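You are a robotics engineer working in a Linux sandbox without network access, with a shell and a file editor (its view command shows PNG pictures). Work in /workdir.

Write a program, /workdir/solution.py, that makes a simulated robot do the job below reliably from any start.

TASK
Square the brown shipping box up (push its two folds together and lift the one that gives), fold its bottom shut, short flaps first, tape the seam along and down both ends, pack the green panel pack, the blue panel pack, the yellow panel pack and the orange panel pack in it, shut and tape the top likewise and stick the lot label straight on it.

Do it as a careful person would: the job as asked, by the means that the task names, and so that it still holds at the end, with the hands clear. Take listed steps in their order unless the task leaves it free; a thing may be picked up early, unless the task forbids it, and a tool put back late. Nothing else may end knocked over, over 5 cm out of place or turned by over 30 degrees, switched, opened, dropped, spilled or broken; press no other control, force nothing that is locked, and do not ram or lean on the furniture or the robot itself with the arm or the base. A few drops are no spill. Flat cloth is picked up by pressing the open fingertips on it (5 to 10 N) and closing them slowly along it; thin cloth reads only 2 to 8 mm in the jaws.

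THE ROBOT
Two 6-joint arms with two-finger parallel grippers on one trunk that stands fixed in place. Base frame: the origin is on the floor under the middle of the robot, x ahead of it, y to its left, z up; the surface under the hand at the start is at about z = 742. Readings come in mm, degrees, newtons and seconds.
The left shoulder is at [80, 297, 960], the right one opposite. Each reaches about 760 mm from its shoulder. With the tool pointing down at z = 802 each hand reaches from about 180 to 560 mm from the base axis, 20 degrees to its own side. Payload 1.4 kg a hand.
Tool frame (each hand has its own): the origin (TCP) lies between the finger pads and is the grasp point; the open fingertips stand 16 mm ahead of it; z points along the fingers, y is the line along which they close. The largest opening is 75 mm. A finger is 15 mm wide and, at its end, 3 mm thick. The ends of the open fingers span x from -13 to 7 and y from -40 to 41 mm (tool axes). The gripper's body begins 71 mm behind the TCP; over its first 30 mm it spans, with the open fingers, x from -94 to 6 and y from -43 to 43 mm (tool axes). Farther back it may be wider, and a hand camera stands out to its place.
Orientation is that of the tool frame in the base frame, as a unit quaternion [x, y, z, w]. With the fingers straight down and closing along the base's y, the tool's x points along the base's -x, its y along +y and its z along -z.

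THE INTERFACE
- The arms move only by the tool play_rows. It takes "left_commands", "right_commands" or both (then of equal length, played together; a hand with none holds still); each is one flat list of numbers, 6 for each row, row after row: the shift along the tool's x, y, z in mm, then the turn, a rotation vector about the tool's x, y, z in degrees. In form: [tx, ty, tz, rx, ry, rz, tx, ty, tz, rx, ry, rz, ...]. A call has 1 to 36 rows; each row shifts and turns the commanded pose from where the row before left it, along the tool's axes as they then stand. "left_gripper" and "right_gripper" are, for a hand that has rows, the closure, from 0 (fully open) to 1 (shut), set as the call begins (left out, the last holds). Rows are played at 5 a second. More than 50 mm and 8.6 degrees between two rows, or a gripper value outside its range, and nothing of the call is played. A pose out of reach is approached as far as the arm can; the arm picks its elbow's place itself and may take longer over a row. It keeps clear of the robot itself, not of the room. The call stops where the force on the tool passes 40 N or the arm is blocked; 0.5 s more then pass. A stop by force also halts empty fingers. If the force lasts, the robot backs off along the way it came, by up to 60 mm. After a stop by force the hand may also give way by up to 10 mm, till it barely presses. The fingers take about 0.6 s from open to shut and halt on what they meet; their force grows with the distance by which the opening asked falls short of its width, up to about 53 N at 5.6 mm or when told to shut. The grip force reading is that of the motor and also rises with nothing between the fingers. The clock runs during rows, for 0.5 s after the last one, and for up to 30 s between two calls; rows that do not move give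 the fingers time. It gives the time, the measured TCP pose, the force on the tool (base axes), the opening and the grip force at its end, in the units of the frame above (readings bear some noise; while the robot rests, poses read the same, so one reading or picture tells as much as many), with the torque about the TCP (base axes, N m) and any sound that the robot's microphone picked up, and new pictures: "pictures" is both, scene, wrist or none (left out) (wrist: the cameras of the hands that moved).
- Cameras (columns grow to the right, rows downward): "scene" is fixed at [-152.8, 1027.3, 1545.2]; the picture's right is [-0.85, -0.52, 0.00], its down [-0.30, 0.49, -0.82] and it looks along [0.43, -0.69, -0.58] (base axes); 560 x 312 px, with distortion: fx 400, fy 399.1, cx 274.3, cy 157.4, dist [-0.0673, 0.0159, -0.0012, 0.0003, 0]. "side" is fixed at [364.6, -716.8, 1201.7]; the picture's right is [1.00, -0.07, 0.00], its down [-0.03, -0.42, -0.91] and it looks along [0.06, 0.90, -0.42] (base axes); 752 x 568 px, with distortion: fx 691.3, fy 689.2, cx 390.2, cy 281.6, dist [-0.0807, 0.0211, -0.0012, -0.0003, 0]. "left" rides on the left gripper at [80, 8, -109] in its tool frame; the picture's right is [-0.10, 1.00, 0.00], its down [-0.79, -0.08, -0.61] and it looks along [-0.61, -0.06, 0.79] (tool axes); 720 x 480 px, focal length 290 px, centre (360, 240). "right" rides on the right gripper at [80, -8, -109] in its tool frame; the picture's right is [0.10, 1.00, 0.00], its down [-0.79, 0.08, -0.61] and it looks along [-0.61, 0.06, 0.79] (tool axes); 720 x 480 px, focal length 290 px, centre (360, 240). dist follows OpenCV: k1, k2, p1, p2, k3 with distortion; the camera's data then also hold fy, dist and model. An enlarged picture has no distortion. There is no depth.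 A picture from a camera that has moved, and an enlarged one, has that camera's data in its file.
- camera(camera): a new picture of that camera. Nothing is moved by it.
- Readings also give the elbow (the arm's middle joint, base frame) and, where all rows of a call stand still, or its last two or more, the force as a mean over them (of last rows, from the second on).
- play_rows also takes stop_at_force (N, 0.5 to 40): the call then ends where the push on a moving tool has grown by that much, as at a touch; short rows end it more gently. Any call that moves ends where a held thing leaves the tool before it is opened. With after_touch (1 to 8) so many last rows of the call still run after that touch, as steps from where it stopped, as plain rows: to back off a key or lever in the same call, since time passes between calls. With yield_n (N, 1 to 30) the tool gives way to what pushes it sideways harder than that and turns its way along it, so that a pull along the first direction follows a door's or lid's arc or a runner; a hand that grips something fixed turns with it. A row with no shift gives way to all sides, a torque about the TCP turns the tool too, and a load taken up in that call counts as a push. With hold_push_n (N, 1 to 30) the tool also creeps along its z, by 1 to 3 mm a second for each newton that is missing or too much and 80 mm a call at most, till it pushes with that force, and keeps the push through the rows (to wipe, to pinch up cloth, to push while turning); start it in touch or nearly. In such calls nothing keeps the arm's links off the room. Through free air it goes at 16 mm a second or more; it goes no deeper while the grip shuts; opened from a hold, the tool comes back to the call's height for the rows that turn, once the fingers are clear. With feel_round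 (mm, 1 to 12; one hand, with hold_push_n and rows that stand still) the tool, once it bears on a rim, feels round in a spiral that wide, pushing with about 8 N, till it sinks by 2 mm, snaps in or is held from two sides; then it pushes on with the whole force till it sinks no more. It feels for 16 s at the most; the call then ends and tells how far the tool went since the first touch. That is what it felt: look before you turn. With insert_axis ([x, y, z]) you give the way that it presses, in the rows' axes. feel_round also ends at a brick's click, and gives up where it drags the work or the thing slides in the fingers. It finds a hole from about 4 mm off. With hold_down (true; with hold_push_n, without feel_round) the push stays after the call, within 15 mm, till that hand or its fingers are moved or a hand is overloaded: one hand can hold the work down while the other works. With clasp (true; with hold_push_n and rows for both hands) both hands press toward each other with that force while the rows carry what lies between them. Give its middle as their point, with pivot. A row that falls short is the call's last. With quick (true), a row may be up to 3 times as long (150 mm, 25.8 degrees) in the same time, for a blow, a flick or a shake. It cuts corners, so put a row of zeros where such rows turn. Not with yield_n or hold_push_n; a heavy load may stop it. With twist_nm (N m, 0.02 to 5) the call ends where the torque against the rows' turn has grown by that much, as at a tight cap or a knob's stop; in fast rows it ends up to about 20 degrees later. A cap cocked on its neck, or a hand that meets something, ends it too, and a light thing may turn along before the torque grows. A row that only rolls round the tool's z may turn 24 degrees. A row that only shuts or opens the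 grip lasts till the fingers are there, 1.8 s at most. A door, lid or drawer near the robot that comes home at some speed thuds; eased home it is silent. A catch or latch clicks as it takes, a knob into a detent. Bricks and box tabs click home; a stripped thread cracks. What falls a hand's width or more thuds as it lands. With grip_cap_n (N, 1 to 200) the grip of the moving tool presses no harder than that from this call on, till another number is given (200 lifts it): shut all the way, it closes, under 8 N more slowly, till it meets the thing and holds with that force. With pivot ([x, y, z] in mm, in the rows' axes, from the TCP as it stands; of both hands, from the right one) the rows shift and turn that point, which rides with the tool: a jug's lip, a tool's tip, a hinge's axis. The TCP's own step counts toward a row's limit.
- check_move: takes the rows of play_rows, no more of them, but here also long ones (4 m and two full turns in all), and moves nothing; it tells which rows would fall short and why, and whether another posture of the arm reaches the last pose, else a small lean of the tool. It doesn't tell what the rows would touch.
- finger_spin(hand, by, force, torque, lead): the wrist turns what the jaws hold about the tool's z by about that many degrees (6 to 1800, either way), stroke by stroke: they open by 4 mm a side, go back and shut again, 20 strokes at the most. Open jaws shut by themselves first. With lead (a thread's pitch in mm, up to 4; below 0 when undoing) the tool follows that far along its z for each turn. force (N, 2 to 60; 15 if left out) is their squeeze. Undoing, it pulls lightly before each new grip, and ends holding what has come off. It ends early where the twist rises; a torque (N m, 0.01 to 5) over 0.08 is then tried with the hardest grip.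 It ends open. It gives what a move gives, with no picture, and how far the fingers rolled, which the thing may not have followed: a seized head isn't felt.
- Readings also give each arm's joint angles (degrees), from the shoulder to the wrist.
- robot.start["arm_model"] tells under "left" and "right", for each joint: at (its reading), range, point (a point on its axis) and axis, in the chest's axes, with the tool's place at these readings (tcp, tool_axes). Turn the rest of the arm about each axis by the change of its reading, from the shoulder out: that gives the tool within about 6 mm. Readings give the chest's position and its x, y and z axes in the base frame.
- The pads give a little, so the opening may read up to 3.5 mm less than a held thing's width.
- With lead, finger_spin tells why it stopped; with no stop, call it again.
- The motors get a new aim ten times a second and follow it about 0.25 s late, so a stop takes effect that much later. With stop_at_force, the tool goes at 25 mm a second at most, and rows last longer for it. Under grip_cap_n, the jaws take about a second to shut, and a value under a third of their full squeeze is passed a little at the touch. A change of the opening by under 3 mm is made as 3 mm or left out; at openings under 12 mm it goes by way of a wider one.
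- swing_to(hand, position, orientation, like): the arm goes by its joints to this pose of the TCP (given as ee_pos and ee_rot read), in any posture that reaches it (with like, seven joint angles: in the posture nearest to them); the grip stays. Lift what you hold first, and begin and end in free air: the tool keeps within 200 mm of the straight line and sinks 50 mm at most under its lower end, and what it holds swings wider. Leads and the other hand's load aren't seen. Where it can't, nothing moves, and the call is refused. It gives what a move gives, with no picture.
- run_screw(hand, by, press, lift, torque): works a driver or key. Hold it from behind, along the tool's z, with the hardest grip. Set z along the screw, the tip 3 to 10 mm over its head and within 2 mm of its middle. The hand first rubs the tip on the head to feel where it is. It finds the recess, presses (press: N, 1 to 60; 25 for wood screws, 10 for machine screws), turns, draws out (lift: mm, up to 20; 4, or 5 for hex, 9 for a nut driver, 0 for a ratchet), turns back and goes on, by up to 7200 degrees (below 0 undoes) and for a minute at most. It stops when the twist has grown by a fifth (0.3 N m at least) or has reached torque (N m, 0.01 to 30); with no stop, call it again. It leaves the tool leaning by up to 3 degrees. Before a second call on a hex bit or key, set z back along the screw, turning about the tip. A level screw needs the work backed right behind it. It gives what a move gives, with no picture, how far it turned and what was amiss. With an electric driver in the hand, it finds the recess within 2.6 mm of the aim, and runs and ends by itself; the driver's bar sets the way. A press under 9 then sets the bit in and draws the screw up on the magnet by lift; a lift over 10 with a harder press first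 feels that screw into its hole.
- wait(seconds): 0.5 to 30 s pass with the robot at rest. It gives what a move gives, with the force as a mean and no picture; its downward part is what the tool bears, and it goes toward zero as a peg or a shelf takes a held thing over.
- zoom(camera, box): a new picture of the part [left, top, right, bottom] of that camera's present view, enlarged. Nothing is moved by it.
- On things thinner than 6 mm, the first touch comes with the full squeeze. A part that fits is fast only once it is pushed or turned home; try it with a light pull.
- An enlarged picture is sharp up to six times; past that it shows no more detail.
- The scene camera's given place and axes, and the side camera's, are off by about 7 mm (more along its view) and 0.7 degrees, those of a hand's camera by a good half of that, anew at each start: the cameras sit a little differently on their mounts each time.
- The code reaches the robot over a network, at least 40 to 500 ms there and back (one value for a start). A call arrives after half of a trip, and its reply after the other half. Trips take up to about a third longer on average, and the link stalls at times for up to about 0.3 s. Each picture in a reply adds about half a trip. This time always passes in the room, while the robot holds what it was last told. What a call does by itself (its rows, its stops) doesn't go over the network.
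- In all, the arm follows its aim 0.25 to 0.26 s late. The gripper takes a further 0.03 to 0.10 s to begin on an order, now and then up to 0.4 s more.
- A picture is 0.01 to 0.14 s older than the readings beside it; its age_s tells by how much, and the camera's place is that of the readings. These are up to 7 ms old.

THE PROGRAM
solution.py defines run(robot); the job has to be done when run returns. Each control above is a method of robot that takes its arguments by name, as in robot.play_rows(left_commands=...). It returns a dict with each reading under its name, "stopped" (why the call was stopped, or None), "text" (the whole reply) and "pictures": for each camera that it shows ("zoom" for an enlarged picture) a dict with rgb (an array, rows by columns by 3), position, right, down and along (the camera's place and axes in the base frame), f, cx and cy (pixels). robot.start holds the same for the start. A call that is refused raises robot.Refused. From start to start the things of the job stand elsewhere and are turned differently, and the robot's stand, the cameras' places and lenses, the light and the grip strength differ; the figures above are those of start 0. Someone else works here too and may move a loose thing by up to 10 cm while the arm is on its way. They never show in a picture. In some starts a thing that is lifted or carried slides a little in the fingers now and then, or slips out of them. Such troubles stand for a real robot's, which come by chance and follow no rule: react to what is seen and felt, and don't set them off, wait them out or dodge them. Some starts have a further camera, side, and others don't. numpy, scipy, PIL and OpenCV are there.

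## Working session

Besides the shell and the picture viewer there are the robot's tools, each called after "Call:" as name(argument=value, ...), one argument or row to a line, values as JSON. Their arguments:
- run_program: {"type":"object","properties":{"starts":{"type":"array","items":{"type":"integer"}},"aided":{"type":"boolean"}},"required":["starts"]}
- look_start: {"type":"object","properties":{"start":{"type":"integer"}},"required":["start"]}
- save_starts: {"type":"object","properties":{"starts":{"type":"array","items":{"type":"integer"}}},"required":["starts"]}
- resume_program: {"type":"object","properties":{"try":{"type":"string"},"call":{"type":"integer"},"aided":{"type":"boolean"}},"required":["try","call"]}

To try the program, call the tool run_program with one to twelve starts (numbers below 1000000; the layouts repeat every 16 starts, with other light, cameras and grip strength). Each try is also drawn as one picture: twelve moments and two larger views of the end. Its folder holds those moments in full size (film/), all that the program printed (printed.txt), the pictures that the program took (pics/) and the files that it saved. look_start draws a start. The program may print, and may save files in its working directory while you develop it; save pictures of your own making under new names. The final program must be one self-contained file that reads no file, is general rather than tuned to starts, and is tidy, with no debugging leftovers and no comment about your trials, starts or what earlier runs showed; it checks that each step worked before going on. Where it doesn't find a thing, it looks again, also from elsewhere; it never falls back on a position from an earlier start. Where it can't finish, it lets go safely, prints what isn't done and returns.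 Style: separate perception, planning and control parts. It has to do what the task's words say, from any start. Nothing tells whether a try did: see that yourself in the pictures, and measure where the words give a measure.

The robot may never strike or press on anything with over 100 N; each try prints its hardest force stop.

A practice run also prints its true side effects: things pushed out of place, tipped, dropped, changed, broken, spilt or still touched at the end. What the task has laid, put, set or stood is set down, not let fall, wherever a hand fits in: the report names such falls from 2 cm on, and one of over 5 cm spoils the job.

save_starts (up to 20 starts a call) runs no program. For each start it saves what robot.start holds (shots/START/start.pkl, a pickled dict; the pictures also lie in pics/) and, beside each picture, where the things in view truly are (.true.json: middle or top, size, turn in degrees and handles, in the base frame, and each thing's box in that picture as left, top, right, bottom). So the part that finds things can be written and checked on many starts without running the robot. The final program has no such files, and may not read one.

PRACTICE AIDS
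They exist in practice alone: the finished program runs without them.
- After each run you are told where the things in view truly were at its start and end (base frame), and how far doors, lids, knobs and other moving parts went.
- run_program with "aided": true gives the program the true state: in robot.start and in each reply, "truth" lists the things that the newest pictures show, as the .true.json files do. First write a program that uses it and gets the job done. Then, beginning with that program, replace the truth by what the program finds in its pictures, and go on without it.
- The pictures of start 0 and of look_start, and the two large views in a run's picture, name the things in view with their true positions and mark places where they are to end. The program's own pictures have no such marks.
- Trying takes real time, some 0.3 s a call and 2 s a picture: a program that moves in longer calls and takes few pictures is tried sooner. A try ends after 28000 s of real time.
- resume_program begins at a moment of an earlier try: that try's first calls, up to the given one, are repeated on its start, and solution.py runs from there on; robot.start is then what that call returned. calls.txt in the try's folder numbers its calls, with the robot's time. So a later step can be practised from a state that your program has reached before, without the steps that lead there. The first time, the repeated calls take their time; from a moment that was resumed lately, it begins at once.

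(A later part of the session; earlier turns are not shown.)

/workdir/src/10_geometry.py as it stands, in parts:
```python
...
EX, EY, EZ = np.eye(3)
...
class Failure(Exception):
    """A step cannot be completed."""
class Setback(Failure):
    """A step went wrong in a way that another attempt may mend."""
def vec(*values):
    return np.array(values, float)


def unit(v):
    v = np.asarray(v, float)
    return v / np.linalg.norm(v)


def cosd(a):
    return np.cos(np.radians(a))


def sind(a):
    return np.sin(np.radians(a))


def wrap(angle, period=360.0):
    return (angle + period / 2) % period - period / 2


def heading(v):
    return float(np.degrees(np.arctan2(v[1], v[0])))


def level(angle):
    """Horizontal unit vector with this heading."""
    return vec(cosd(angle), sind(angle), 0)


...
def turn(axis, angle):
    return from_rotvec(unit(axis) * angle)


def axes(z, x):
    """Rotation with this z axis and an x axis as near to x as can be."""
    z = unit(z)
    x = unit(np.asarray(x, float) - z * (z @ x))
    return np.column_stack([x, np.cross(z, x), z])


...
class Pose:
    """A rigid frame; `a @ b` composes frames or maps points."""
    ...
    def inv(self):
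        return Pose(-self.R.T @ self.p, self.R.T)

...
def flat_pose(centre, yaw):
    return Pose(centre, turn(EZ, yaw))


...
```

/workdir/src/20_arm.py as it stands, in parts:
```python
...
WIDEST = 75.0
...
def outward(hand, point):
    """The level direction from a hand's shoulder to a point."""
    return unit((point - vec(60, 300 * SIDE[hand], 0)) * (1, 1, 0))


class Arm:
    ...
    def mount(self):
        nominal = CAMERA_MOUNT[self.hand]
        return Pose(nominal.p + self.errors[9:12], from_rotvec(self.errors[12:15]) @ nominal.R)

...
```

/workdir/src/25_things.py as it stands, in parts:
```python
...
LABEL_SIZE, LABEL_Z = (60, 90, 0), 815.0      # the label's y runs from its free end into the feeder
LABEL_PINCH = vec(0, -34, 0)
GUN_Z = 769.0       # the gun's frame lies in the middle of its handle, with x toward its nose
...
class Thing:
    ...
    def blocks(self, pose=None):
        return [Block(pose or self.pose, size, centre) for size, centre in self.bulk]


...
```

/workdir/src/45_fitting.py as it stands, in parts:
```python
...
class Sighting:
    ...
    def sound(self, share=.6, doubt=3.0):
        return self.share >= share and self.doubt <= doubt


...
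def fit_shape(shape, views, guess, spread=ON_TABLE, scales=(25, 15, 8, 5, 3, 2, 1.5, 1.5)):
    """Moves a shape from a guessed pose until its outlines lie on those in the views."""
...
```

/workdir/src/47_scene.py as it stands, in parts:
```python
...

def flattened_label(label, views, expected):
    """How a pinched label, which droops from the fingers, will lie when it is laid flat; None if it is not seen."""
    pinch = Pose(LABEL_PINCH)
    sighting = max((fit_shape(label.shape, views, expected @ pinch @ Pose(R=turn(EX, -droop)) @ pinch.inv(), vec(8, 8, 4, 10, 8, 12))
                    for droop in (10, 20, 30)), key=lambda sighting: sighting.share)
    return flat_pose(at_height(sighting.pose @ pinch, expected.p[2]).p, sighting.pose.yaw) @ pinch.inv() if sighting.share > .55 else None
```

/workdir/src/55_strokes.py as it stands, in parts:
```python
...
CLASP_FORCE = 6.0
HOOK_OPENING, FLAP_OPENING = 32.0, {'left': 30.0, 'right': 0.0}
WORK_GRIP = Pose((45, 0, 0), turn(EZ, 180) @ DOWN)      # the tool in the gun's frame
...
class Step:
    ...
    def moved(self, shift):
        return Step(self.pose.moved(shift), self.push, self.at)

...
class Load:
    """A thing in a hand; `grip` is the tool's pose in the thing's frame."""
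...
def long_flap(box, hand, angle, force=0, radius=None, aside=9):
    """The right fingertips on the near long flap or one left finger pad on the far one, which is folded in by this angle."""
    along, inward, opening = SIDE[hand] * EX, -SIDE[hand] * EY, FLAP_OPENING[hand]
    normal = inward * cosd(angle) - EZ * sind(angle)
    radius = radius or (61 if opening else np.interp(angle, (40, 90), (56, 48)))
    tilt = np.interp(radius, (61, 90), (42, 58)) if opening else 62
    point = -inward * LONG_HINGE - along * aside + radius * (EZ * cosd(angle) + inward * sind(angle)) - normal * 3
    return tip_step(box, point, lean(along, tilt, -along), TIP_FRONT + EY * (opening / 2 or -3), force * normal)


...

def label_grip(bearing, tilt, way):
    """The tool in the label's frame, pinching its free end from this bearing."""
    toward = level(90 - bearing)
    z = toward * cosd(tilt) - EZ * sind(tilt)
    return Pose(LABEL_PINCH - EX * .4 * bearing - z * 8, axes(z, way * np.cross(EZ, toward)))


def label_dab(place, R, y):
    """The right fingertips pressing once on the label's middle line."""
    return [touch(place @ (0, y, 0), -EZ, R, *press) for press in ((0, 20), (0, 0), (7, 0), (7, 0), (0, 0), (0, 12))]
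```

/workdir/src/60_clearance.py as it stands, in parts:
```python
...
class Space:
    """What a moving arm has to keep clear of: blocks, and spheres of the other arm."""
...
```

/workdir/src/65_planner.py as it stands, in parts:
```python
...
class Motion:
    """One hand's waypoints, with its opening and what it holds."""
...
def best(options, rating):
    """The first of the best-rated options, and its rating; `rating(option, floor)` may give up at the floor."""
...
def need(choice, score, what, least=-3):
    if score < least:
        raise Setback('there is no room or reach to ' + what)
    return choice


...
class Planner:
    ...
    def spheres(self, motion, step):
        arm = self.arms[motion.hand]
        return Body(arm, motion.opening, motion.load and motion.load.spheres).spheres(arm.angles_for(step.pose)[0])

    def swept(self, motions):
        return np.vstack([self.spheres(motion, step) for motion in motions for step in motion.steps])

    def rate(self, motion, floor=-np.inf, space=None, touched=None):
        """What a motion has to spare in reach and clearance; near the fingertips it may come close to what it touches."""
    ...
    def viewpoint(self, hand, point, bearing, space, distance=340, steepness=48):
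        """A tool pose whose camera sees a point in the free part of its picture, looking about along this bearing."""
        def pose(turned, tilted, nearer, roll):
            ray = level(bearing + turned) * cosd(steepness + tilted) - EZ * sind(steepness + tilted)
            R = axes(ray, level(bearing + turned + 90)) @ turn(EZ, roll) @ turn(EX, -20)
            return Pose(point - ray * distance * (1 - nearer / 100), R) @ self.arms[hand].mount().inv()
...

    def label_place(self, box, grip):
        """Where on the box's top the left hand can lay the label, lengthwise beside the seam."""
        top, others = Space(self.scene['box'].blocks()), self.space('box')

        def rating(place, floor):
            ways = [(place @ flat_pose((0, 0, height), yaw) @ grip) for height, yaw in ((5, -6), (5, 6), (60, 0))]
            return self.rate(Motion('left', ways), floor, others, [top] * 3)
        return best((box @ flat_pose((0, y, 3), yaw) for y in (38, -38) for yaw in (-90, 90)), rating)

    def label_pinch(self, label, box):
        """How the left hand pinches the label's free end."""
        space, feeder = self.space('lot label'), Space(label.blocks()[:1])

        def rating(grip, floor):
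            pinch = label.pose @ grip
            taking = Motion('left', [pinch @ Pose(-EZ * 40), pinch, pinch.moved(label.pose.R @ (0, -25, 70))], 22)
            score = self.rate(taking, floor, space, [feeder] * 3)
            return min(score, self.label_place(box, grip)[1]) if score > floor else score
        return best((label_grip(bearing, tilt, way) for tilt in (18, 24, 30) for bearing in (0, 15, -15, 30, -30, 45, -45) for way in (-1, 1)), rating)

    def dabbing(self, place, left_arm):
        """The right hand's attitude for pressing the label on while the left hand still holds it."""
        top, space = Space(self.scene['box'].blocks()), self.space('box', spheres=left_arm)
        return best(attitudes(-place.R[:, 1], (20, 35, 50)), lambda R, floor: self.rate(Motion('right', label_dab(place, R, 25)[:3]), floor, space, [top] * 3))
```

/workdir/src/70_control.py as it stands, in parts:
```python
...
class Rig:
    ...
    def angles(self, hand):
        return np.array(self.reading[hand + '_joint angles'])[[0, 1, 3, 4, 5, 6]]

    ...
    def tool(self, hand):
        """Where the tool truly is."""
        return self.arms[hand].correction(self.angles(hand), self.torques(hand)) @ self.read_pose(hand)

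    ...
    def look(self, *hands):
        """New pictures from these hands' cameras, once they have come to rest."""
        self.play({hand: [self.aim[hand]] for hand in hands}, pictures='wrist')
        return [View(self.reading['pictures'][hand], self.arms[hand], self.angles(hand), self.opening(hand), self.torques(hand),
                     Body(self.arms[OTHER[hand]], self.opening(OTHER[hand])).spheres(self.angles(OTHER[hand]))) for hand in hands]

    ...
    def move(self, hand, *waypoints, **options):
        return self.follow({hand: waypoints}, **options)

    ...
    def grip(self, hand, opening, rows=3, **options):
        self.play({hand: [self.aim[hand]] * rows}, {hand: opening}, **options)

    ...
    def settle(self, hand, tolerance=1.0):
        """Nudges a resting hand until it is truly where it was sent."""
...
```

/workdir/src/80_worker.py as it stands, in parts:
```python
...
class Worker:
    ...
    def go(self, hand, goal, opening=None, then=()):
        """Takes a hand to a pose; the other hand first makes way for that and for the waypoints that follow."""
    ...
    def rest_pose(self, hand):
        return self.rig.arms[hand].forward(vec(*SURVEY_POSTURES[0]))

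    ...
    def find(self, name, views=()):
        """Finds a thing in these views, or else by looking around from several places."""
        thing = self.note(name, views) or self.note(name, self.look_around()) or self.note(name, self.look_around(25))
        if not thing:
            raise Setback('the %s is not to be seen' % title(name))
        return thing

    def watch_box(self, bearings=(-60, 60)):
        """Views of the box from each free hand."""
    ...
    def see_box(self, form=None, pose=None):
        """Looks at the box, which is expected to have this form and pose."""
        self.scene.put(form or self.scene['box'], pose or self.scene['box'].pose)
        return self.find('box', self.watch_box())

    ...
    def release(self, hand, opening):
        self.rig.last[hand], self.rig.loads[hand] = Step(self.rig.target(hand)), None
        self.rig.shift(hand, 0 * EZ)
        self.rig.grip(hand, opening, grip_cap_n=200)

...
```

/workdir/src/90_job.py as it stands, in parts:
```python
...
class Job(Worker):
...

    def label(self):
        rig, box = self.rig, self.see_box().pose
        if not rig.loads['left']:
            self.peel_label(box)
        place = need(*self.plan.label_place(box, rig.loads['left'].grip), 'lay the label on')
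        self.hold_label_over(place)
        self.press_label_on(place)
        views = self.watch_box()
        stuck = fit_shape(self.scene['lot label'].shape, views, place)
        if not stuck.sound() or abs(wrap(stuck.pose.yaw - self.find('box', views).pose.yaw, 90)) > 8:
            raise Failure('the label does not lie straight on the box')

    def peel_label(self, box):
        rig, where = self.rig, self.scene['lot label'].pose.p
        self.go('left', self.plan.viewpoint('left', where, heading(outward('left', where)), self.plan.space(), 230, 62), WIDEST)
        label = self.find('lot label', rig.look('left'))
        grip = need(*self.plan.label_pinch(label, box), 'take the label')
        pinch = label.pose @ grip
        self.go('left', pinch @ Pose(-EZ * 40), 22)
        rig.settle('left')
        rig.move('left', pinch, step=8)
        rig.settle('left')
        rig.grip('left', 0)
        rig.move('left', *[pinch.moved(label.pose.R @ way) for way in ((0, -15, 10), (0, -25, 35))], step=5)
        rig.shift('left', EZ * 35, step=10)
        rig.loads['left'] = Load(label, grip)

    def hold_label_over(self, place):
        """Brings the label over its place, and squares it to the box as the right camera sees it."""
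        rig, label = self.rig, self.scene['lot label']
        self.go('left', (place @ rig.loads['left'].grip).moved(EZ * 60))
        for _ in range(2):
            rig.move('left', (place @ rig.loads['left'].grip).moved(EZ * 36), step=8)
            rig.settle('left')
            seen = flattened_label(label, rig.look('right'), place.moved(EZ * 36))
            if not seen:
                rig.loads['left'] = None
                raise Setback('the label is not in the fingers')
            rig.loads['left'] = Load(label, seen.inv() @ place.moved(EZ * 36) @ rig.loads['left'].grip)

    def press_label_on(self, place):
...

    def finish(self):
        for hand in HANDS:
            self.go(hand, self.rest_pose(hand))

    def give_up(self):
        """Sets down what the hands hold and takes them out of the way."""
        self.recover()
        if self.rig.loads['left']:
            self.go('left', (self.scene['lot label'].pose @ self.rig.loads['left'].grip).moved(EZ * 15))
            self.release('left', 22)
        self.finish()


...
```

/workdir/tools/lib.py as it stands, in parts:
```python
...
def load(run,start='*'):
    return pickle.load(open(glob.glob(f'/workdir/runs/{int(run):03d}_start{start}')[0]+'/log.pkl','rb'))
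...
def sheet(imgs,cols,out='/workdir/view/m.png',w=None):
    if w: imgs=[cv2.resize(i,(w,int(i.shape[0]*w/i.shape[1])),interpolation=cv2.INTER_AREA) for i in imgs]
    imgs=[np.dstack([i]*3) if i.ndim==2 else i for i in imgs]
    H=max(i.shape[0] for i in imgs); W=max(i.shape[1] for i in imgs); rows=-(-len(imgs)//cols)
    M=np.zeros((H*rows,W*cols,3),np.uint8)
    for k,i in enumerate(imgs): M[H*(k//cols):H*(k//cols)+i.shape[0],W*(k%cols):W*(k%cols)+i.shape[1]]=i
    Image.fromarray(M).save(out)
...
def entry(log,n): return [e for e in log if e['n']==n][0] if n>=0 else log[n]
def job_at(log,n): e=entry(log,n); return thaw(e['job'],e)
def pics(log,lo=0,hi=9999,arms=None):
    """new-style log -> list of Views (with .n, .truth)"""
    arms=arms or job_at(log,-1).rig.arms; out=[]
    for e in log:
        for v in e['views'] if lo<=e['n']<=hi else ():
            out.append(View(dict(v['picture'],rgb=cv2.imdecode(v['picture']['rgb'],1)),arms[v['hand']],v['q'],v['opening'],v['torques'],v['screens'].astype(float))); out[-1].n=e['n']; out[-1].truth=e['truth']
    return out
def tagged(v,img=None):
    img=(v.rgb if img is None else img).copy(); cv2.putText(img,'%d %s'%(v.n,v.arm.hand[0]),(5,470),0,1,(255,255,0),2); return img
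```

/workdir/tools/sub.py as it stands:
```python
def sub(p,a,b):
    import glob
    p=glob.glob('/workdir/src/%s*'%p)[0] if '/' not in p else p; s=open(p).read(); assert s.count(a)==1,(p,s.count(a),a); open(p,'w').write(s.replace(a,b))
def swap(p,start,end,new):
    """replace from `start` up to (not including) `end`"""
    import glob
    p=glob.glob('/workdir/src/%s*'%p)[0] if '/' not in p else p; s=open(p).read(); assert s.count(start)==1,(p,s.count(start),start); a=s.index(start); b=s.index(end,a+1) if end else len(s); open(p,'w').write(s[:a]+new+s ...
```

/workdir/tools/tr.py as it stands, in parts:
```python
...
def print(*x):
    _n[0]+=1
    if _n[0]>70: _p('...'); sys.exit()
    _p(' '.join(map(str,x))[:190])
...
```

```bash
cd /workdir && python3 tools/tr.py 72 71 42 58 -h -a -t blue | cut -c1-190 | head -32; echo; python3 tools/tr.py 72 78 @13 531 -h -a -t label | cut -c1-190 | tail -32
```

```text
42 107s square>see_box>watch_box    blue(550,85,760)y-9 t0
       see box [359.8 -90.7 742.2] -82.5 [2.] share 0.91 doubt 0.61
       need grip the blue panel pack 11.91
       need reach the blue panel pack 20.0
43 111s take>go>travel L cpu2 l[544,77,858] F[-3,1,0] w66.0 
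44 112s take_pack>take>look L  l[545,78,858] F[-1,0,0] w66.0 
45 112s move_pack>take_pack>take    
       see blue [548.4  85.7 779.7] 170.4 [] share 1.0 doubt 1.06
46 116s move_pack>take_pack>take L  l[548,79,785] F[-2,1,0] w66.0 blue(624,71,760)y-10 t0
47 117s take_pack>take>settle L  l[546,83,778] F[-2,0,1] w66.0 
48 118s take_pack>take>settle L  l[546,82,778] F[2,-1,0] w66.0 
49 124s take_pack>take>grip L  l[545,84,777] F[0,1,0] w0.0 
50 126s take_pack>take>grip L  l[545,84,776] F[-1,0,0] w65.8 
51 127s move_pack>take_pack>take L  l[542,83,851] F[1,1,0] w65.8 
       PRINT Trying again: the grip on the blue panel pack missed.
52 129s lay_sleeve_out>make_room>recover LR  l[526,91,892] F[-2,0,-1] w65.8 r[313,-273,979] F[0,0,0] w75.0 
       need grip the blue panel pack 12.34 | need reach the blue panel pack 20.0
53 130s take>go>travel L  l[546,82,857] F[-2,1,0] w65.8 
54 132s take_pack>take>look L  l[546,82,857] F[-1,0,0] w65.8 
55 132s move_pack>take_pack>take    
       see blue [621.7  70.9 779.7] 169.7 [] share 0.91 doubt 1.52
       need grip the blue panel pack 12.29
       need reach the blue panel pack 20.0
56 135s take>go>travel L  l[617,66,860] F[1,0,0] w65.8 
57 136s take_pack>take>look L  l[618,68,860] F[-1,0,1] w65.8 
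58 136s move_pack>take_pack>take    
       see blue [621.6  72.1 779.3] 169.6 [] share 0.98 doubt 2.17

       see tape gun [ 391.4 -502.2  769.2] -16.9 [] share 0.94 doubt 1.65
       STEP 13 stick the lot label on
       need look at the work 20.0
509 1008s watch_box>go>travel L  l[359,84,993] F[1,-1,1] w74.8 
       need look at the work 20.0
510 1010s watch_box>go>travel R  r[370,-109,969] F[3,0,2] w74.8 
511 1011s see_box>watch_box>look LR  l[359,84,993] F[-1,0,-1] w74.8 r[370,-109,969] F[0,1,0] w74.8 
512 1011s label>see_box>watch_box    
       see box [418.8 -12.5 845.1] -49.8 [-3.4 90.  90.  87.4 92.1] share 0.97 doubt 0.47 | need look at the work 20.0
513 1014s peel_label>go>travel L  l[532,320,941] F[2,0,0] w74.8 
514 1015s label>peel_label>look L  l[532,320,940] F[-2,1,-1] w74.8 
515 1015s label>peel_label    
       see lot label [546.2 317.7 814.4] -84.1 [] share 1.0 doubt 1.2 | need take the label 18.87
516 1019s peel_label>go>travel L  l[468,350,849] F[2,1,0] w21.9 
517 1020s label>peel_label>settle L  l[466,349,846] F[-1,-2,1] w21.9 
518 1021s label>peel_label>settle L  l[465,350,847] F[2,1,1] w21.9 
519 1022s label>peel_label L  l[497,336,833] F[-2,-2,1] w21.9 label(549,324,811)y-84 t7 label(582,328,777)y-84 t0
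520 1023s label>peel_label>settle L  l[499,337,827] F[1,0,-1] w21.9 label(516,315,792)y-95 t72 label(582,328,777)y-84 t0
521 1024s label>peel_label>settle L  l[499,333,827] F[1,1,-2] w21.9 
522 1026s label>peel_label>grip L  l[499,333,826] F[1,0,-1] w0.0 
523 1028s label>peel_label L  l[476,333,863] F[0,1,-1] w0.0 
524 1030s label>peel_label>shift L  l[473,332,897] F[-1,-1,0] w0.0 
       need lay the label on 18.87
525 1033s hold_label_over>go>travel L  l[427,54,922] F[-1,0,1] w0.0 
526 1034s label>hold_label_over L  l[430,54,899] F[-2,1,1] w0.0 
527 1035s label>hold_label_over>settle L  l[426,51,891] F[0,0,0] w0.0 
528 1036s label>hold_label_over>settle L  l[427,51,891] F[0,0,0] w0.0 
529 1037s label>hold_label_over>look R  r[370,-109,969] F[0,1,0] w74.8 
530 1037s label>hold_label_over    
       PRINT Trying again: the label is not in the fingers.
531 1039s recover LR  l[419,82,919] F[0,0,-1] w0.0 r[363,-121,1012] F[0,0,-1] w74.8 
       need look at the work 20.0
```

```bash
cd /workdir; cat > /tmp/a.py <<'E'
exec(open('/workdir/tools/lib.py').read())
ims=[]
for s in (71,75,78):
    L=load(72,s); ns=[e['n'] for e in L if 'peel_label' in e['where']]; ns=[n for n in ns if n<ns[0]+14]
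    T=entry(L,ns[1])['truth']['lot label']; print(s,T)
    P=flat_pose(T['centre'],T['yaw'])
    print('  seen',P.inv()@job_at(L,ns[3]).scene['lot label'].pose.p)
    for n in ns[3:]:
        j=job_at(L,n); g=j.rig; t=P.inv()@g.tool('left'); T=entry(L,n)['truth']['lot label']
        print(' ',n,entry(L,n)['where'][-1],t@(0,0,8),t.R[:,2]*100,t.R[:,1]*100,g.angles('left'),P.inv()@T['centre'],T['yaw'],T['tilt'])
    ims+=[tagged(v) for v in pics(L,ns[0],ns[0]+20)][:2]
sheet(ims,2,w=640)
E
python3 /tmp/a.py | cut -c1-220
```

```text
71 {'name': 'lot label', 'centre': [493.0, 214.0, 815.0], 'size': [60.0, 90.0, 0.0], 'yaw': -74.0, 'tilt': 0, 'foot_top_z': [814.0, 816.0]}
  seen [-0.4 -1.3  0. ]
  617 travel [-40.5 -61.3  18.5] [ 61.8  61.2 -49.4] [-35.  -34.8 -87. ] [-11.   22.2 155.2 -52.9  56.2  68.2] [0. 0. 0.] -74.0 0
  618 settle [-42.6 -61.3  17.7] [ 60.3  61.3 -51.1] [-35.5 -36.8 -85.9] [-11.1  21.4 155.1 -51.2  57.   68.4] [0. 0. 0.] -74.0 0
  619 settle [-43.1 -58.9  19.9] [ 60.4  61.8 -50.3] [-35.3 -35.9 -86.4] [-11.2  21.2 154.9 -51.2  56.8  68.3] [0. 0. 0.] -74.0 0
  620 peel_label [-18.3 -37.1  -1.4] [ 61.   61.7 -49.7] [-34.8 -35.6 -86.8] [ -6.6  31.  149.1 -57.3  60.2  71.7] [0. 0. 0.] -74.0 0
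  621 settle [-18.4 -35.7  -2.1] [ 60.8  61.2 -50.5] [-35.5 -36.  -86.3] [ -6.6  30.7 148.5 -56.   60.3  71.4] [0. 0. 0.] -74.0 0
  622 settle [-19.4 -33.9  -0.5] [ 60.9  61.4 -50.3] [-35.2 -35.8 -86.5] [ -6.9  30.5 148.2 -55.5  60.   71.2] [0. 0. 0.] -74.0 0
  623 grip [-18.2 -33.4   9.9] [ 62.7  62.2 -46.9] [-33.8 -32.6 -88.3] [ -7.3  29.7 148.8 -57.4  58.7  71.4] [0.6 1.9 8. ] -74.0 0
  624 peel_label [-17.9 -59.6  33.1] [ 61.5  61.2 -49.7] [-35.1 -35.1 -86.8] [ -5.9  18.3 154.4 -50.2  60.5  71.9] [  0.8 -26.2  20. ] -74.0 22
  625 shift [-18.8 -60.3  66.3] [ 61.2  61.2 -50. ] [-35.  -35.7 -86.6] [ -6.    7.9 153.  -38.   60.6  71.9] [ -0.9 -32.   46. ] -78.0 31
75 {'name': 'lot label', 'centre': [452.0, 391.0, 815.0], 'size': [60.0, 90.0, 0.0], 'yaw': -83.0, 'tilt': 0, 'foot_top_z': [814.0, 816.0]}
  seen [-1.5 -0.4  0. ]
  552 travel [-29.5 -62.9  22.1] [ 43.4  74.7 -50.3] [-26.  -43.1 -86.4] [-47.4  25.1 137.8 -14.1  32.8  35.5] [0. 0. 0.] -83.0 0
  553 settle [-30.7 -63.9  20. ] [ 43.6  74.9 -49.9] [-25.4 -42.9 -86.7] [-47.8  25.9 137.8 -14.5  32.3  35.3] [0. 0. 0.] -83.0 0
  554 peel_label [-10.7 -34.8   2.9] [ 43.6  75.2 -49.4] [-24.6 -42.8 -86.9] [-41.5  31.6 137.2 -27.   35.7  44.5] [0. 0. 0.] -83.0 0
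  555 settle [-13.9 -32.9   0.1] [ 44.   74.5 -50.1] [-25.5 -43.2 -86.5] [-41.7  32.4 135.6 -25.1  35.6  43.3] [0. 0. 0.] -83.0 0
  556 settle [-14.3 -32.7   0.3] [ 43.6  75.  -49.8] [-25.2 -42.9 -86.7] [-41.8  32.4 136.  -26.1  35.8  43.8] [0. 0. 0.] -83.0 0
  557 grip [-13.2 -29.   15.6] [ 46.3  76.1 -45.4] [-23.9 -38.6 -89.1] [-42.   31.2 135.7 -26.5  33.1  44.6] [ 2.4  2.7 10. ] -88.0 9
  558 peel_label [ -9.5 -57.2  37.7] [ 44.6  74.4 -49.7] [-25.3 -42.8 -86.8] [-43.8  21.1 140.1 -16.1  34.   40.6] [  5.6 -27.9  21. ] -90.0 24
  559 shift [ -8.5 -58.8  69.5] [ 44.3  74.5 -49.9] [-25.2 -43.1 -86.6] [-43.8  13.8 138.8  -7.5  34.2  40.7] [  4.  -32.7  45. ] -89.0 35
78 {'name': 'lot label', 'centre': [544.0, 323.0, 815.0], 'size': [60.0, 90.0, 0.0], 'yaw': -84.0, 'tilt': 0, 'foot_top_z': [814.0, 816.0]}
  seen [5.5 1.6 0. ]
  516 travel [-23.8 -60.9  20.5] [ 43.1  75.5 -49.5] [-25.6 -42.4 -86.9] [-26.5  27.3 137.5 -36.9  49.2  59.4] [0. 0. 0.] -84.0 0
  517 settle [-23.1 -63.7  17.4] [ 43.2  74.4 -50.9] [-24.7 -44.6 -86. ] [-26.5  27.4 137.5 -35.6  49.2  59.4] [0. 0. 0.] -84.0 0
  518 settle [-24.2 -64.1  18.8] [ 43.7  74.6 -50.2] [-24.7 -43.7 -86.5] [-26.9  27.3 137.4 -35.8  48.5  59.2] [0. 0. 0.] -84.0 0
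  519 peel_label [ -7.9 -34.4   3.9] [ 44.2  74.8 -49.5] [-25.2 -42.7 -86.9] [-22.6  34.  132.3 -40.2  51.6  62.7] [-0.5  5.1 -4. ] -84.0 7
  520 settle [ -8.1 -32.   -2.2] [ 42.7  75.3 -50. ] [-24.7 -43.4 -86.6] [-22.2  35.2 132.2 -41.7  52.6  63.6] [  5.  -28.7 -23. ] -95.0 72
  521 settle [ -4.8 -32.5  -2.8] [ 43.4  74.8 -50.3] [-24.9 -43.7 -86.4] [-21.8  35.2 132.1 -41.3  52.6  63.6] [  5.  -28.7 -23. ] -95.0 72
  522 grip [ -4.8 -32.8  -3.3] [ 43.4  74.6 -50.6] [-24.7 -44.1 -86.3] [-21.8  35.2 132.1 -41.1  52.7  63.7] [  5.  -28.7 -23. ] -95.0 72
  523 peel_label [ -6.9 -55.4  33.5] [ 43.2  74.7 -50.5] [-24.7 -44.  -86.3] [-23.3  24.4 137.4 -35.   51.6  62.6] [  5.  -28.7 -23. ] -95.0 72
  524 shift [ -6.6 -58.2  68.4] [ 43.5  74.6 -50.4] [-24.5 -44.  -86.4] [-23.5  16.7 136.3 -25.9  51.3  62.3] [  5.  -28.7 -23. ] -95.0 72
```

View /workdir/view/m.png

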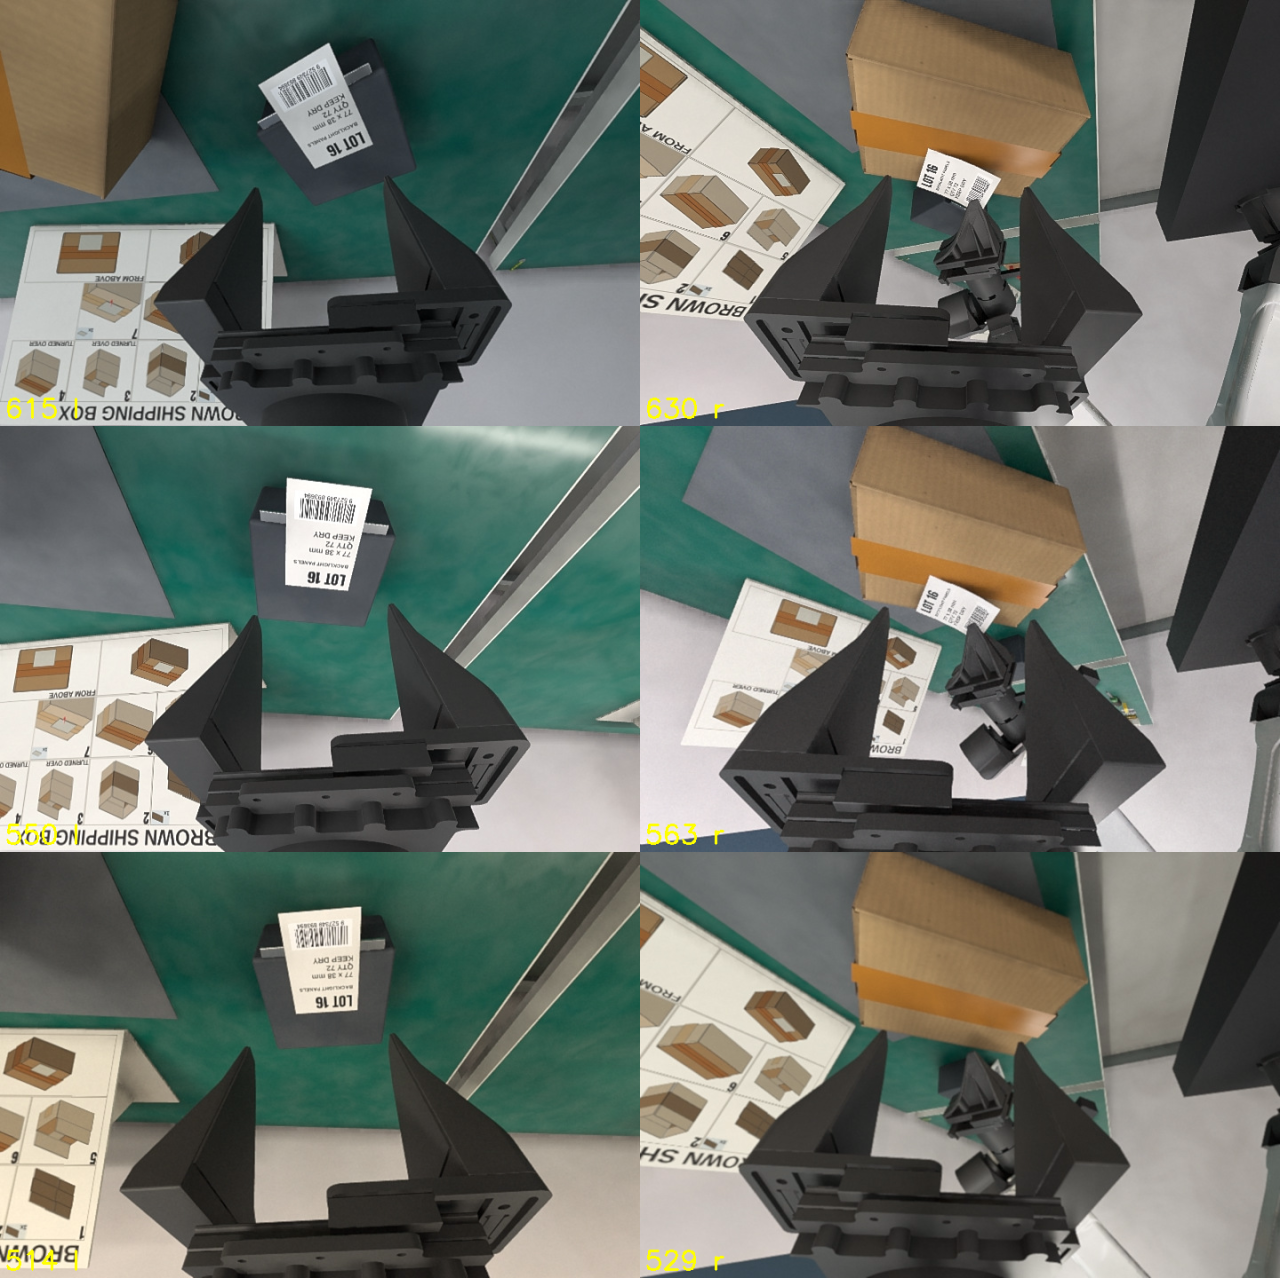

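```bash
cd /workdir && cat > tools/lab.py <<'E'
exec(open('/workdir/tools/lib.py').read())
for run in sys.argv[1:]:
 for d in sorted(glob.glob('/workdir/runs/%03d_*'%int(run))):
    L=pickle.load(open(d+'/log.pkl','rb')); ns=[e['n'] for e in L if {'hold_label_over','press_label_on'}&set(e['where'])]
    if not ns: continue
    T=entry(L,ns[0])['truth']; Bt=flat_pose((np.array(T['box']['centre'])+T['box back wall']['centre'])/2+EZ*51,wrap(T['box']['yaw']+90,180)-90); B=job_at(L,ns[0]).scene['box'].pose
    print(d[-7:],'box seen',Bt.inv()@B.p,round(B.yaw-Bt.yaw,1)); last=0
    for n in ns+[L[-1]['n']]:
        e=entry(L,n); g=job_at(L,n).rig; T=e['truth']['lot label']; o=''
        if g.loads['left']: b=Bt.inv()@g.tool('left')@g.loads['left'].grip.inv(); o='belief %s %.1f'%(b.p,wrap(b.yaw,90))
        o+=' true %s y%.0f t%.0f'%(Bt.inv()@T['centre'],wrap(T['yaw']-e['truth']['box']['yaw'],90),T['tilt'])
        if o!=last: print(' ',n,e['where'][-1],''.join(k[0] for k in e['args'] if 'commands' in k),o,e.get('heard') or '')
        last=o
E
python3 tools/lab.py 72 | cut -c1-150
```

```text
start71 box seen [-1.7  0.8 -1. ] -0.3
  626 travel l belief [ 0.4 39.9 63. ] -0.1 true [-5.7 41.7 41. ] y-5 t33 
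  627 hold_label_over l belief [ 0.8 39.9 40.2] -0.2 true [-2.1 39.6 24. ] y-5 t25 
  628 settle l belief [-1.3 39.6 37.1] -0.1 true [-4.2 37.5 22. ] y-5 t23 
  629 settle l belief [-1.  38.  36.8] -0.2 true [-4.2 37.5 22. ] y-5 t23 
  631 hold_label_over  belief [-3.2 29.4 36.8] -3.4 true [-4.2 37.5 22. ] y-6 t23 
  632 hold_label_over l belief [-0.8 37.2 34.2] -0.5 true [-1.4 43.1 21. ] y-3 t22 
  633 settle l belief [-0.5 39.1 39.3] -0.1 true [-2.1 45.3 24. ] y-3 t24 
  634 settle l belief [-1.2 38.9 39.2] -0.1 true [-2.1 45.3 23. ] y-3 t24 
  635 look r belief [-1.2 38.8 39. ] -0.1 true [-2.1 45.3 23. ] y-3 t24 
  636 hold_label_over  belief [-1.9 33.5 39. ] -3.2 true [-2.1 45.3 23. ] y-3 t24 
  637 press_label_on l  true [ 2.1 50.9 10. ] y6 t0 
  640 grip l  true [ 1.4 51.6  9. ] y6 t0 
  641 press_label_on l  true [ 0.  51.6  6. ] y6 t0 
  642 press_label_on l  true [ 0.  51.6  3. ] y6 t0 
  645 press_label_on r  true [ 0.  51.6  2. ] y6 t0 
start75 box seen [-1.5 -0.2 -1. ] 0.3
  560 travel l belief [-0.  36.4 65. ] 0.3 true [-8.7 37.4 42. ] y-5 t34 
  561 hold_label_over l belief [ 1.4 37.5 43. ] 0.4 true [-3.7 37.  25. ] y-5 t27 
  562 settle l belief [-1.3 37.7 37.1] 0.2 true [-5.7 34.8 22. ] y-6 t24 
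  563 look r belief [-1.2 37.3 36.7] 0.3 true [-5.7 34.8 22. ] y-6 t24 
  564 hold_label_over  belief [-3.3 32.2 36.7] -5.0 true [-5.7 34.8 22. ] y-6 t24 
  565 hold_label_over l belief [ 0.6 37.3 37. ] 0.3 true [-1.8 42.  22. ] y0 t23 
  566 settle l belief [-0.4 38.2 38.6] 0.1 true [-3.3 42.  23. ] y0 t25 
  567 settle l belief [-2.1 36.8 38. ] 0.5 true [-5.3 41.1 23. ] y0 t24 
  568 look r belief [-2.2 37.1 38. ] 0.5 true [-5.3 41.1 23. ] y0 t24 
  569 hold_label_over  belief [-4.6 31.9 38. ] 0.4 true [-5.3 41.1 23. ] y0 t24 
  570 press_label_on l  true [ 5.8 44.6 13. ] y0 t14 
  573 grip l  true [ 5.1 45.2 10. ] y1 t12 
  574 press_label_on l  true [ 5.1 45.2  8. ] y1 t12 
  575 press_label_on l  true [ 4.3 45.9  6. ] y1 t8 
  576 travel l  true [ 4.3 45.9  4. ] y1 t5 
  577 press_label_on r  true [ 4.3 45.9  2. ] y1 t0 
start78 box seen [ 3.8 -4.8 -1. ] -0.8
  525 travel l belief [ 1.1 34.6 66.3] -0.2 true [-179.7  283.4  -53. ] y44 t72 
  526 hold_label_over l belief [ 3.4 36.1 43.2] -0.3 true [-179.7  283.4  -53. ] y44 t72 
  527 settle l belief [ 3.2 31.3 35.5] -0.9 true [-179.7  283.4  -53. ] y44 t72 
  528 settle l belief [ 3.5 32.  35. ] -0.8 true [-179.7  283.4  -53. ] y44 t72 
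  529 look r belief [ 3.6 31.9 34.9] -0.8 true [-179.7  283.4  -53. ] y44 t72 
  530 hold_label_over   true [-179.7  283.4  -53. ] y44 t72 
```

```bash
cd /workdir && cat src/45_fitting.py | sed -n 1,75p; grep -n "def \|^class " src/10_geometry.py | tr '\n' ' ' | sed 's/[0-9]*: *def //g'
```

```text
# ======================================================================================
# Perception: fitting shapes to coloured outlines
# ======================================================================================

ON_TABLE = vec(60, 60, 1.5, 0, 0, 30)       # how far a thing may have shifted and turned, in its own axes
IN_FINGERS = vec(12, 1, 6, 1, 8, 1)
OUTLINE_TOLERANCE = 3.0


class Sighting:
    """A fitted pose and joints, the share and length of the outline that agree with them, and their uncertainty."""

    def __init__(self, pose, joints, share, length, doubt):
        self.pose, self.joints, self.share, self.length, self.doubt = pose, joints, share, length, doubt

    def sound(self, share=.6, doubt=3.0):
        return self.share >= share and self.doubt <= doubt


def outline_samples(view, parts, known):
    """Points on the visible outline of a union of convex parts: their weights on the corners, and the mm that each stands for."""
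    pixels, depths = view.project(np.vstack(parts))
    starts = np.cumsum([0] + [len(part) for part in parts])
    hulls = [start + cv2.convexHull(pixels[start:end].astype(np.float32), returnPoints=False)[:, 0]
             for start, end in zip(starts, starts[1:]) if depths[start:end].min() > 10]
    covered = np.zeros_like(known)
    weights, lengths = [np.zeros((0, len(pixels)))], []
    for hull in hulls:
        cv2.fillConvexPoly(covered, np.round(np.clip(pixels[hull], -9000, 9000)).astype(np.int32), 1)
        for i, j in zip(hull, np.roll(hull, 1)):
            length = np.linalg.norm(pixels[i] - pixels[j]) * np.sqrt(depths[i] * depths[j]) / view.f
            count = int(np.clip(length / 7, 1, 16))
            part = (np.arange(count) + .5) / count
            weights.append(np.zeros((count, len(pixels))))
            weights[-1][:, i], weights[-1][:, j] = part, 1 - part
            lengths += [length / count] * count
    weights = np.vstack(weights)
    seen = view.sample(known * (1 - cv2.erode(covered, np.ones((5, 5)))), weights @ np.vstack(parts)) > .9
    return weights[seen], np.array(lengths)[seen]


def fit_shape(shape, views, guess, spread=ON_TABLE, scales=(25, 15, 8, 5, 3, 2, 1.5, 1.5)):
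    """Moves a shape from a guessed pose until its outlines lie on those in the views."""
    spreads = np.r_[spread, shape.spreads]
    basis = np.diag(spreads)[spreads > 0]

    def placed(state):
        change = state @ basis
        pose, joints = guess @ Pose(change[:3], from_rotvec(change[3:6])), shape.joints + change[6:]
        return pose, joints, {colour: [pose @ part for part in parts] for colour, parts in shape.layers(*joints).items()}

    state, probe = np.zeros(len(basis)), np.diag(.4 / spreads[spreads > 0])
    for scale in scales:
        variants = [placed(state + change)[2] for change in np.vstack([0 * state, probe])]
        misses, lengths = [], []
        for colour, parts in variants[0].items():
            corners = np.array([np.vstack(variant[colour]) for variant in variants])
            for view in views:
                distance, known = view.outline(colour)
                weights, length = outline_samples(view, parts, known)
                misses.append(view.sample(distance, weights @ corners) * view.project(weights @ corners[0])[1] / view.f)
                lengths.append(length)
        misses, lengths = np.hstack(misses), np.concatenate(lengths)
        slopes = (misses[1:] - misses[0]) / np.diag(probe)[:, None]
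        weighted = slopes * lengths / 30 / (1 + (misses[0] / scale) ** 2) ** 2 / (scale / 1.5) ** 2
        covariance = np.linalg.inv(weighted @ slopes.T + np.eye(len(state)))
        state = state - covariance @ (weighted @ misses[0] + state)
    agreeing = lengths @ (np.abs(misses[0]) < OUTLINE_TOLERANCE)
    doubt = np.sqrt(np.diag(basis.T @ covariance @ basis)[:6].max())
    return Sighting(*placed(state)[:2], agreeing / max(lengths.sum(), 1), agreeing, doubt)


class Chart:
    """A top view of the table's reachable part, as a grid of cells."""

23:class Failure(Exception): 27:class Setback(Failure): vec(*values): unit(v): cosd(a): sind(a): wrap(angle, period=360.0): heading(v): level(angle): skew(v): from_rotvec(v): to_rotvec(R): turn(axis, angle): axes(z, x): 91:class Pose: __init__(self, p=(0, 0, 0), R=np.eye(3)): __matmul__(self, other): yaw(self): inv(self): moved(self, shift): turned(self, axis, angle, about): blend(self, other, part): gap(self, other): flat_pose(centre, yaw): at_height(pose, z): 
```

```bash
cd /workdir && python3 - <<'E'
exec(open('tools/sub.py').read())
sub('25',"LABEL_PINCH = vec(0, -34, 0)","LABEL_PINCH = vec(0, -35, 0)")
swap('47',"def flattened_label(",None,'''def label_twist(label, views, expected):
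    """How a pinched label is shifted and turned in its plane from this pose; None if it is not seen there."""
    pinch = Pose(LABEL_PINCH)
    sighting = max((fit_shape(label.shape, views, expected @ pinch @ Pose(R=turn(EZ, twist) @ turn(EX, -4)) @ pinch.inv(), vec(8, 8, 4, 6, 4, 10))
                    for twist in (0, -10, 10)), key=lambda sighting: sighting.share)
    offset = expected.inv() @ sighting.pose
    return flat_pose(offset.p * (1, 1, 0), offset.yaw) if sighting.share > .55 else None


''')
sub('55',"""radius or (61 if opening else np.interp(angle, (40, 90), (56, 48)))
    tilt = np.interp(radius, (61, 90), (42, 58))""","""radius or np.interp(angle, (40, 90), (67, 61) if opening else (54, 48))
    tilt = np.interp(radius, (67, 90), (42, 58))""")
swap('55',"def label_grip(","def label_dab(",'''def label_grip(bearing, way, tilt=0):
    """The tool in the label's frame, pinching its free end from this bearing."""
    toward = level(90 - bearing)
    z = toward * cosd(tilt) - EZ * sind(tilt)
    return Pose(LABEL_PINCH - EX * .4 * bearing - z * 8, axes(z, way * np.cross(EZ, toward)))


def backed(tool, distance, up=0):
    """A tool pose drawn back on the level."""
    return tool.moved(EZ * up - unit(tool.R[:, 2] * (1, 1, 0)) * distance)


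def peeling_path(label, grip):
    """The tool's way to the label's free end, and off the feeder with it."""
    pinch = label @ grip
    return [backed(pinch, 30), pinch] + [pinch.moved(label.R @ way) for way in ((0, -15, 20), (0, -25, 45), (0, -25, 75))]


def label_lowering(place, pitch):
    """The pitched label's poses as its far edge comes down on its place and its pinched end follows on an arc."""
    edge, reach = LABEL_SIZE[1] / 2, LABEL_SIZE[1] / 2 - LABEL_PINCH[1]
    return [place @ Pose((0, edge - reach * cosd(angle), reach * sind(angle) + above), turn(EX, -pitch)) @ Pose(-LABEL_PINCH)
            for angle, above in [(pitch + 5, 15)] + [(angle, 0) for angle in np.linspace(pitch + 5, 3.5, 4)]]


''')
sub('55',"HOOK_OPENING, FLAP_OPENING = 32.0, {","HOOK_OPENING, LABEL_OPENING, FLAP_OPENING = 32.0, 34.0, {")
swap('65',"    def label_place(","    def dabbing(",'''    def label_place(self, box, grip):
        """Where on the box's top, lengthwise beside the seam, and at what pitch the left hand can lay the label."""
        top, others = Space(self.scene['box'].blocks()), self.space('box')

        def rating(option, floor):
            over, *_, laid = label_lowering(*option)
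            ways = [laid @ flat_pose((0, 0, 0), yaw) @ grip for yaw in (-6, 6)] + [over @ grip]
            return self.rate(Motion('left', ways), floor, others, [top] * 3)
        return best(itertools.product([box @ flat_pose((0, y, 3), yaw) for y in (37, -37) for yaw in (-90, 90)], (24, 30, 36, 42)), rating)

    def label_pinch(self, label, box):
        """The bearing, the way round and the tilt with which the left hand pinches the label's free end."""
        space, feeder = self.space('lot label'), Space(label.blocks()[:1])

        def rating(option, floor):
            path = peeling_path(label.pose, label_grip(*option))
            score = self.rate(Motion('left', path, LABEL_OPENING), floor - 8, space, [feeder] * len(path))
            return 8 + (min(score, self.label_place(box, label_grip(*option[:2]))[1]) if score > floor - 8 else score)
        return best(itertools.product((0, 15, -15, 30, -30, 45, -45), (-1, 1), (18, 24, 30, 36)), rating)

''')
swap('90',"    def label(self):","    def finish(self):",'''    def label(self):
        rig, box = self.rig, self.see_box().pose
        if not rig.loads['left']:
            self.peel_label(box)
        place, pitch = need(*self.plan.label_place(box, rig.loads['left'].grip), 'lay the label on')
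        over, *lowering = label_lowering(place, pitch)
        self.square_label(over)
        self.press_label_on(place, [pose @ rig.loads['left'].grip for pose in lowering])
        views = self.watch_box()
        stuck = fit_shape(self.scene['lot label'].shape, views, place)
        if not stuck.sound() or abs(wrap(stuck.pose.yaw - self.find('box', views).pose.yaw, 90)) > 8:
            raise Failure('the label does not lie straight on the box')

    def peel_label(self, box):
        rig, where = self.rig, self.scene['lot label'].pose.p
        self.go('left', self.plan.viewpoint('left', where, heading(outward('left', where)), self.plan.space(), 230, 62))
        label = self.find('lot label', rig.look('left'))
        bearing, way, tilt = need(*self.plan.label_pinch(label, box), 'take the label')
        ready, pinch, *off = peeling_path(label.pose, label_grip(bearing, way, tilt))
        self.go('left', ready, LABEL_OPENING)
        rig.settle('left')
        rig.move('left', pinch, step=8)
        rig.settle('left')
        rig.grip('left', 0)
        rig.move('left', *off, step=6)
        rig.loads['left'] = Load(label, label_grip(bearing, way))

    def square_label(self, over):
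        """Brings the label to this pose over its place, as the right camera sees it from above."""
        rig, label = self.rig, self.scene['lot label']
        self.go('left', over @ rig.loads['left'].grip)
        self.go('right', self.plan.viewpoint('right', over.p, over.yaw - 130, self.plan.space(spheres=rig.spheres('left')), 220, 72), WIDEST)
        for _ in range(2):
            grip = rig.loads['left'].grip
            twist = label_twist(label, rig.look('right'), rig.tool('left') @ grip.inv())
            rig.loads['left'] = twist and Load(label, twist.inv() @ grip)
            if not twist:
                raise Setback('the label is not in the fingers')
            rig.move('left', over @ rig.loads['left'].grip, step=8)
            rig.settle('left')

    def press_label_on(self, place, lowering):
        rig, laid = self.rig, lowering[-1]
        rig.move('left', *lowering, step=5)
        rig.loads['left'] = None
        R = need(*self.plan.dabbing(place, rig.spheres('left')), 'press the label on', -15)
        first = label_dab(place, R, 25)
        self.go('right', first[0], 0)
        rig.move('right', *first[1:4], step=8)
        rig.grip('left', 8)
        rig.move('left', backed(laid, 15), step=4)
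        rig.move('left', backed(laid, 45), backed(laid, 60, 36), step=10)
        self.go('left', self.rest_pose('left'))
        rig.move('right', *first[4:], *label_dab(place, R, 0), *label_dab(place, R, -30), step=8)

''')
sub('90',"self.release('left', 22)","self.release('left', LABEL_OPENING)")
E
cat > /tmp/a.py <<'E'
exec(open('/workdir/tools/plan.py').read())
for k in range(16):
    log=pickle.load(open(f'/tmp/dry/000_start{k}/log.pkl','rb')); n=[e['n'] for e in log if e.get('step')==13][3]
    J=job_at(log,n); P=J.plan; box=P.scene['box'].pose; t=time.time()
    o,s=P.label_pinch(P.scene['lot label'],box); (pl,pitch),s2=P.label_place(box,label_grip(*o[:2]))
    over=label_lowering(pl,pitch)[0]; sp=P.swept([Motion('left',[over@label_grip(*o[:2])],0,Load(P.scene['lot label'],label_grip(*o[:2])))])
    v=P.viewpoint('right',over.p,over.yaw-130,P.space(spheres=sp),220,72); c=(v@P.arms['right'].mount()).p
    print(k,o,round(s-8),box.inv()@pl.p,round(pl.yaw-box.yaw),pitch,round(s2),'cam',over.inv()@c,round(time.time()-t,1))
E
python3 /tmp/a.py
```

```text
0 (15, -1, 30) 17 [ 0. 37.  3.] -90 42 17 cam [  43.7 -101.3  190.3] 0.1
1 (0, -1, 24) 20 [ 0. 37.  3.] -90 36 20 cam [ 66.4 -50.2 203.7] 0.0
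2 (30, -1, 18) 12 [ 0. 37.  3.] -90 36 16 cam [ 43.7 -80.9 199.9] 0.2
3 (-15, 1, 30) 17 [  0. -37.   3.] -90 42 17 cam [ 87.1 -38.9 198.3] 0.2
4 (15, -1, 30) 12 [ 0. 37.  3.] -90 42 17 cam [ 66.4 -71.2 197.3] 0.1
5 (0, 1, 24) 14 [ 0. 37.  3.] -90 42 20 cam [ 46.3 -21.4 214. ] 0.1
6 (0, -1, 24) 12 [ 0. 37.  3.] -90 36 20 cam [ 66.4 -50.2 203.7] 0.0
7 (15, -1, 36) 13 [-0. 37.  3.] -90 42 17 cam [ 66.4 -71.2 197.3] 0.1
8 (0, 1, 18) 16 [ 0. 37.  3.] -90 42 20 cam [133.4 -98.5 144.6] 0.1
9 (0, -1, 18) 20 [ 0. 37.  3.] -90 36 20 cam [ 66.4 -50.2 203.7] 0.0
10 (0, -1, 24) 14 [ 0. 37.  3.] -90 36 20 cam [ 66.4 -50.2 203.7] 0.0
11 (15, -1, 30) 17 [ 0. 37.  3.] -90 42 17 cam [  43.7 -101.3  190.3] 0.1
12 (0, -1, 18) 20 [ 0. 37.  3.] -90 36 20 cam [ 66.4 -50.2 203.7] 0.0
13 (-15, 1, 24) 17 [  0. -37.   3.] -90 42 17 cam [ 87.1 -38.9 198.3] 0.2
14 (0, -1, 30) 20 [ 0. 37.  3.] -90 36 20 cam [ 87.1 -18.  201.2] 0.1
15 (30, -1, 36) 13 [ 0. 37.  3.] -90 36 16 cam [ 43.7 -80.9 199.9] 0.3
```

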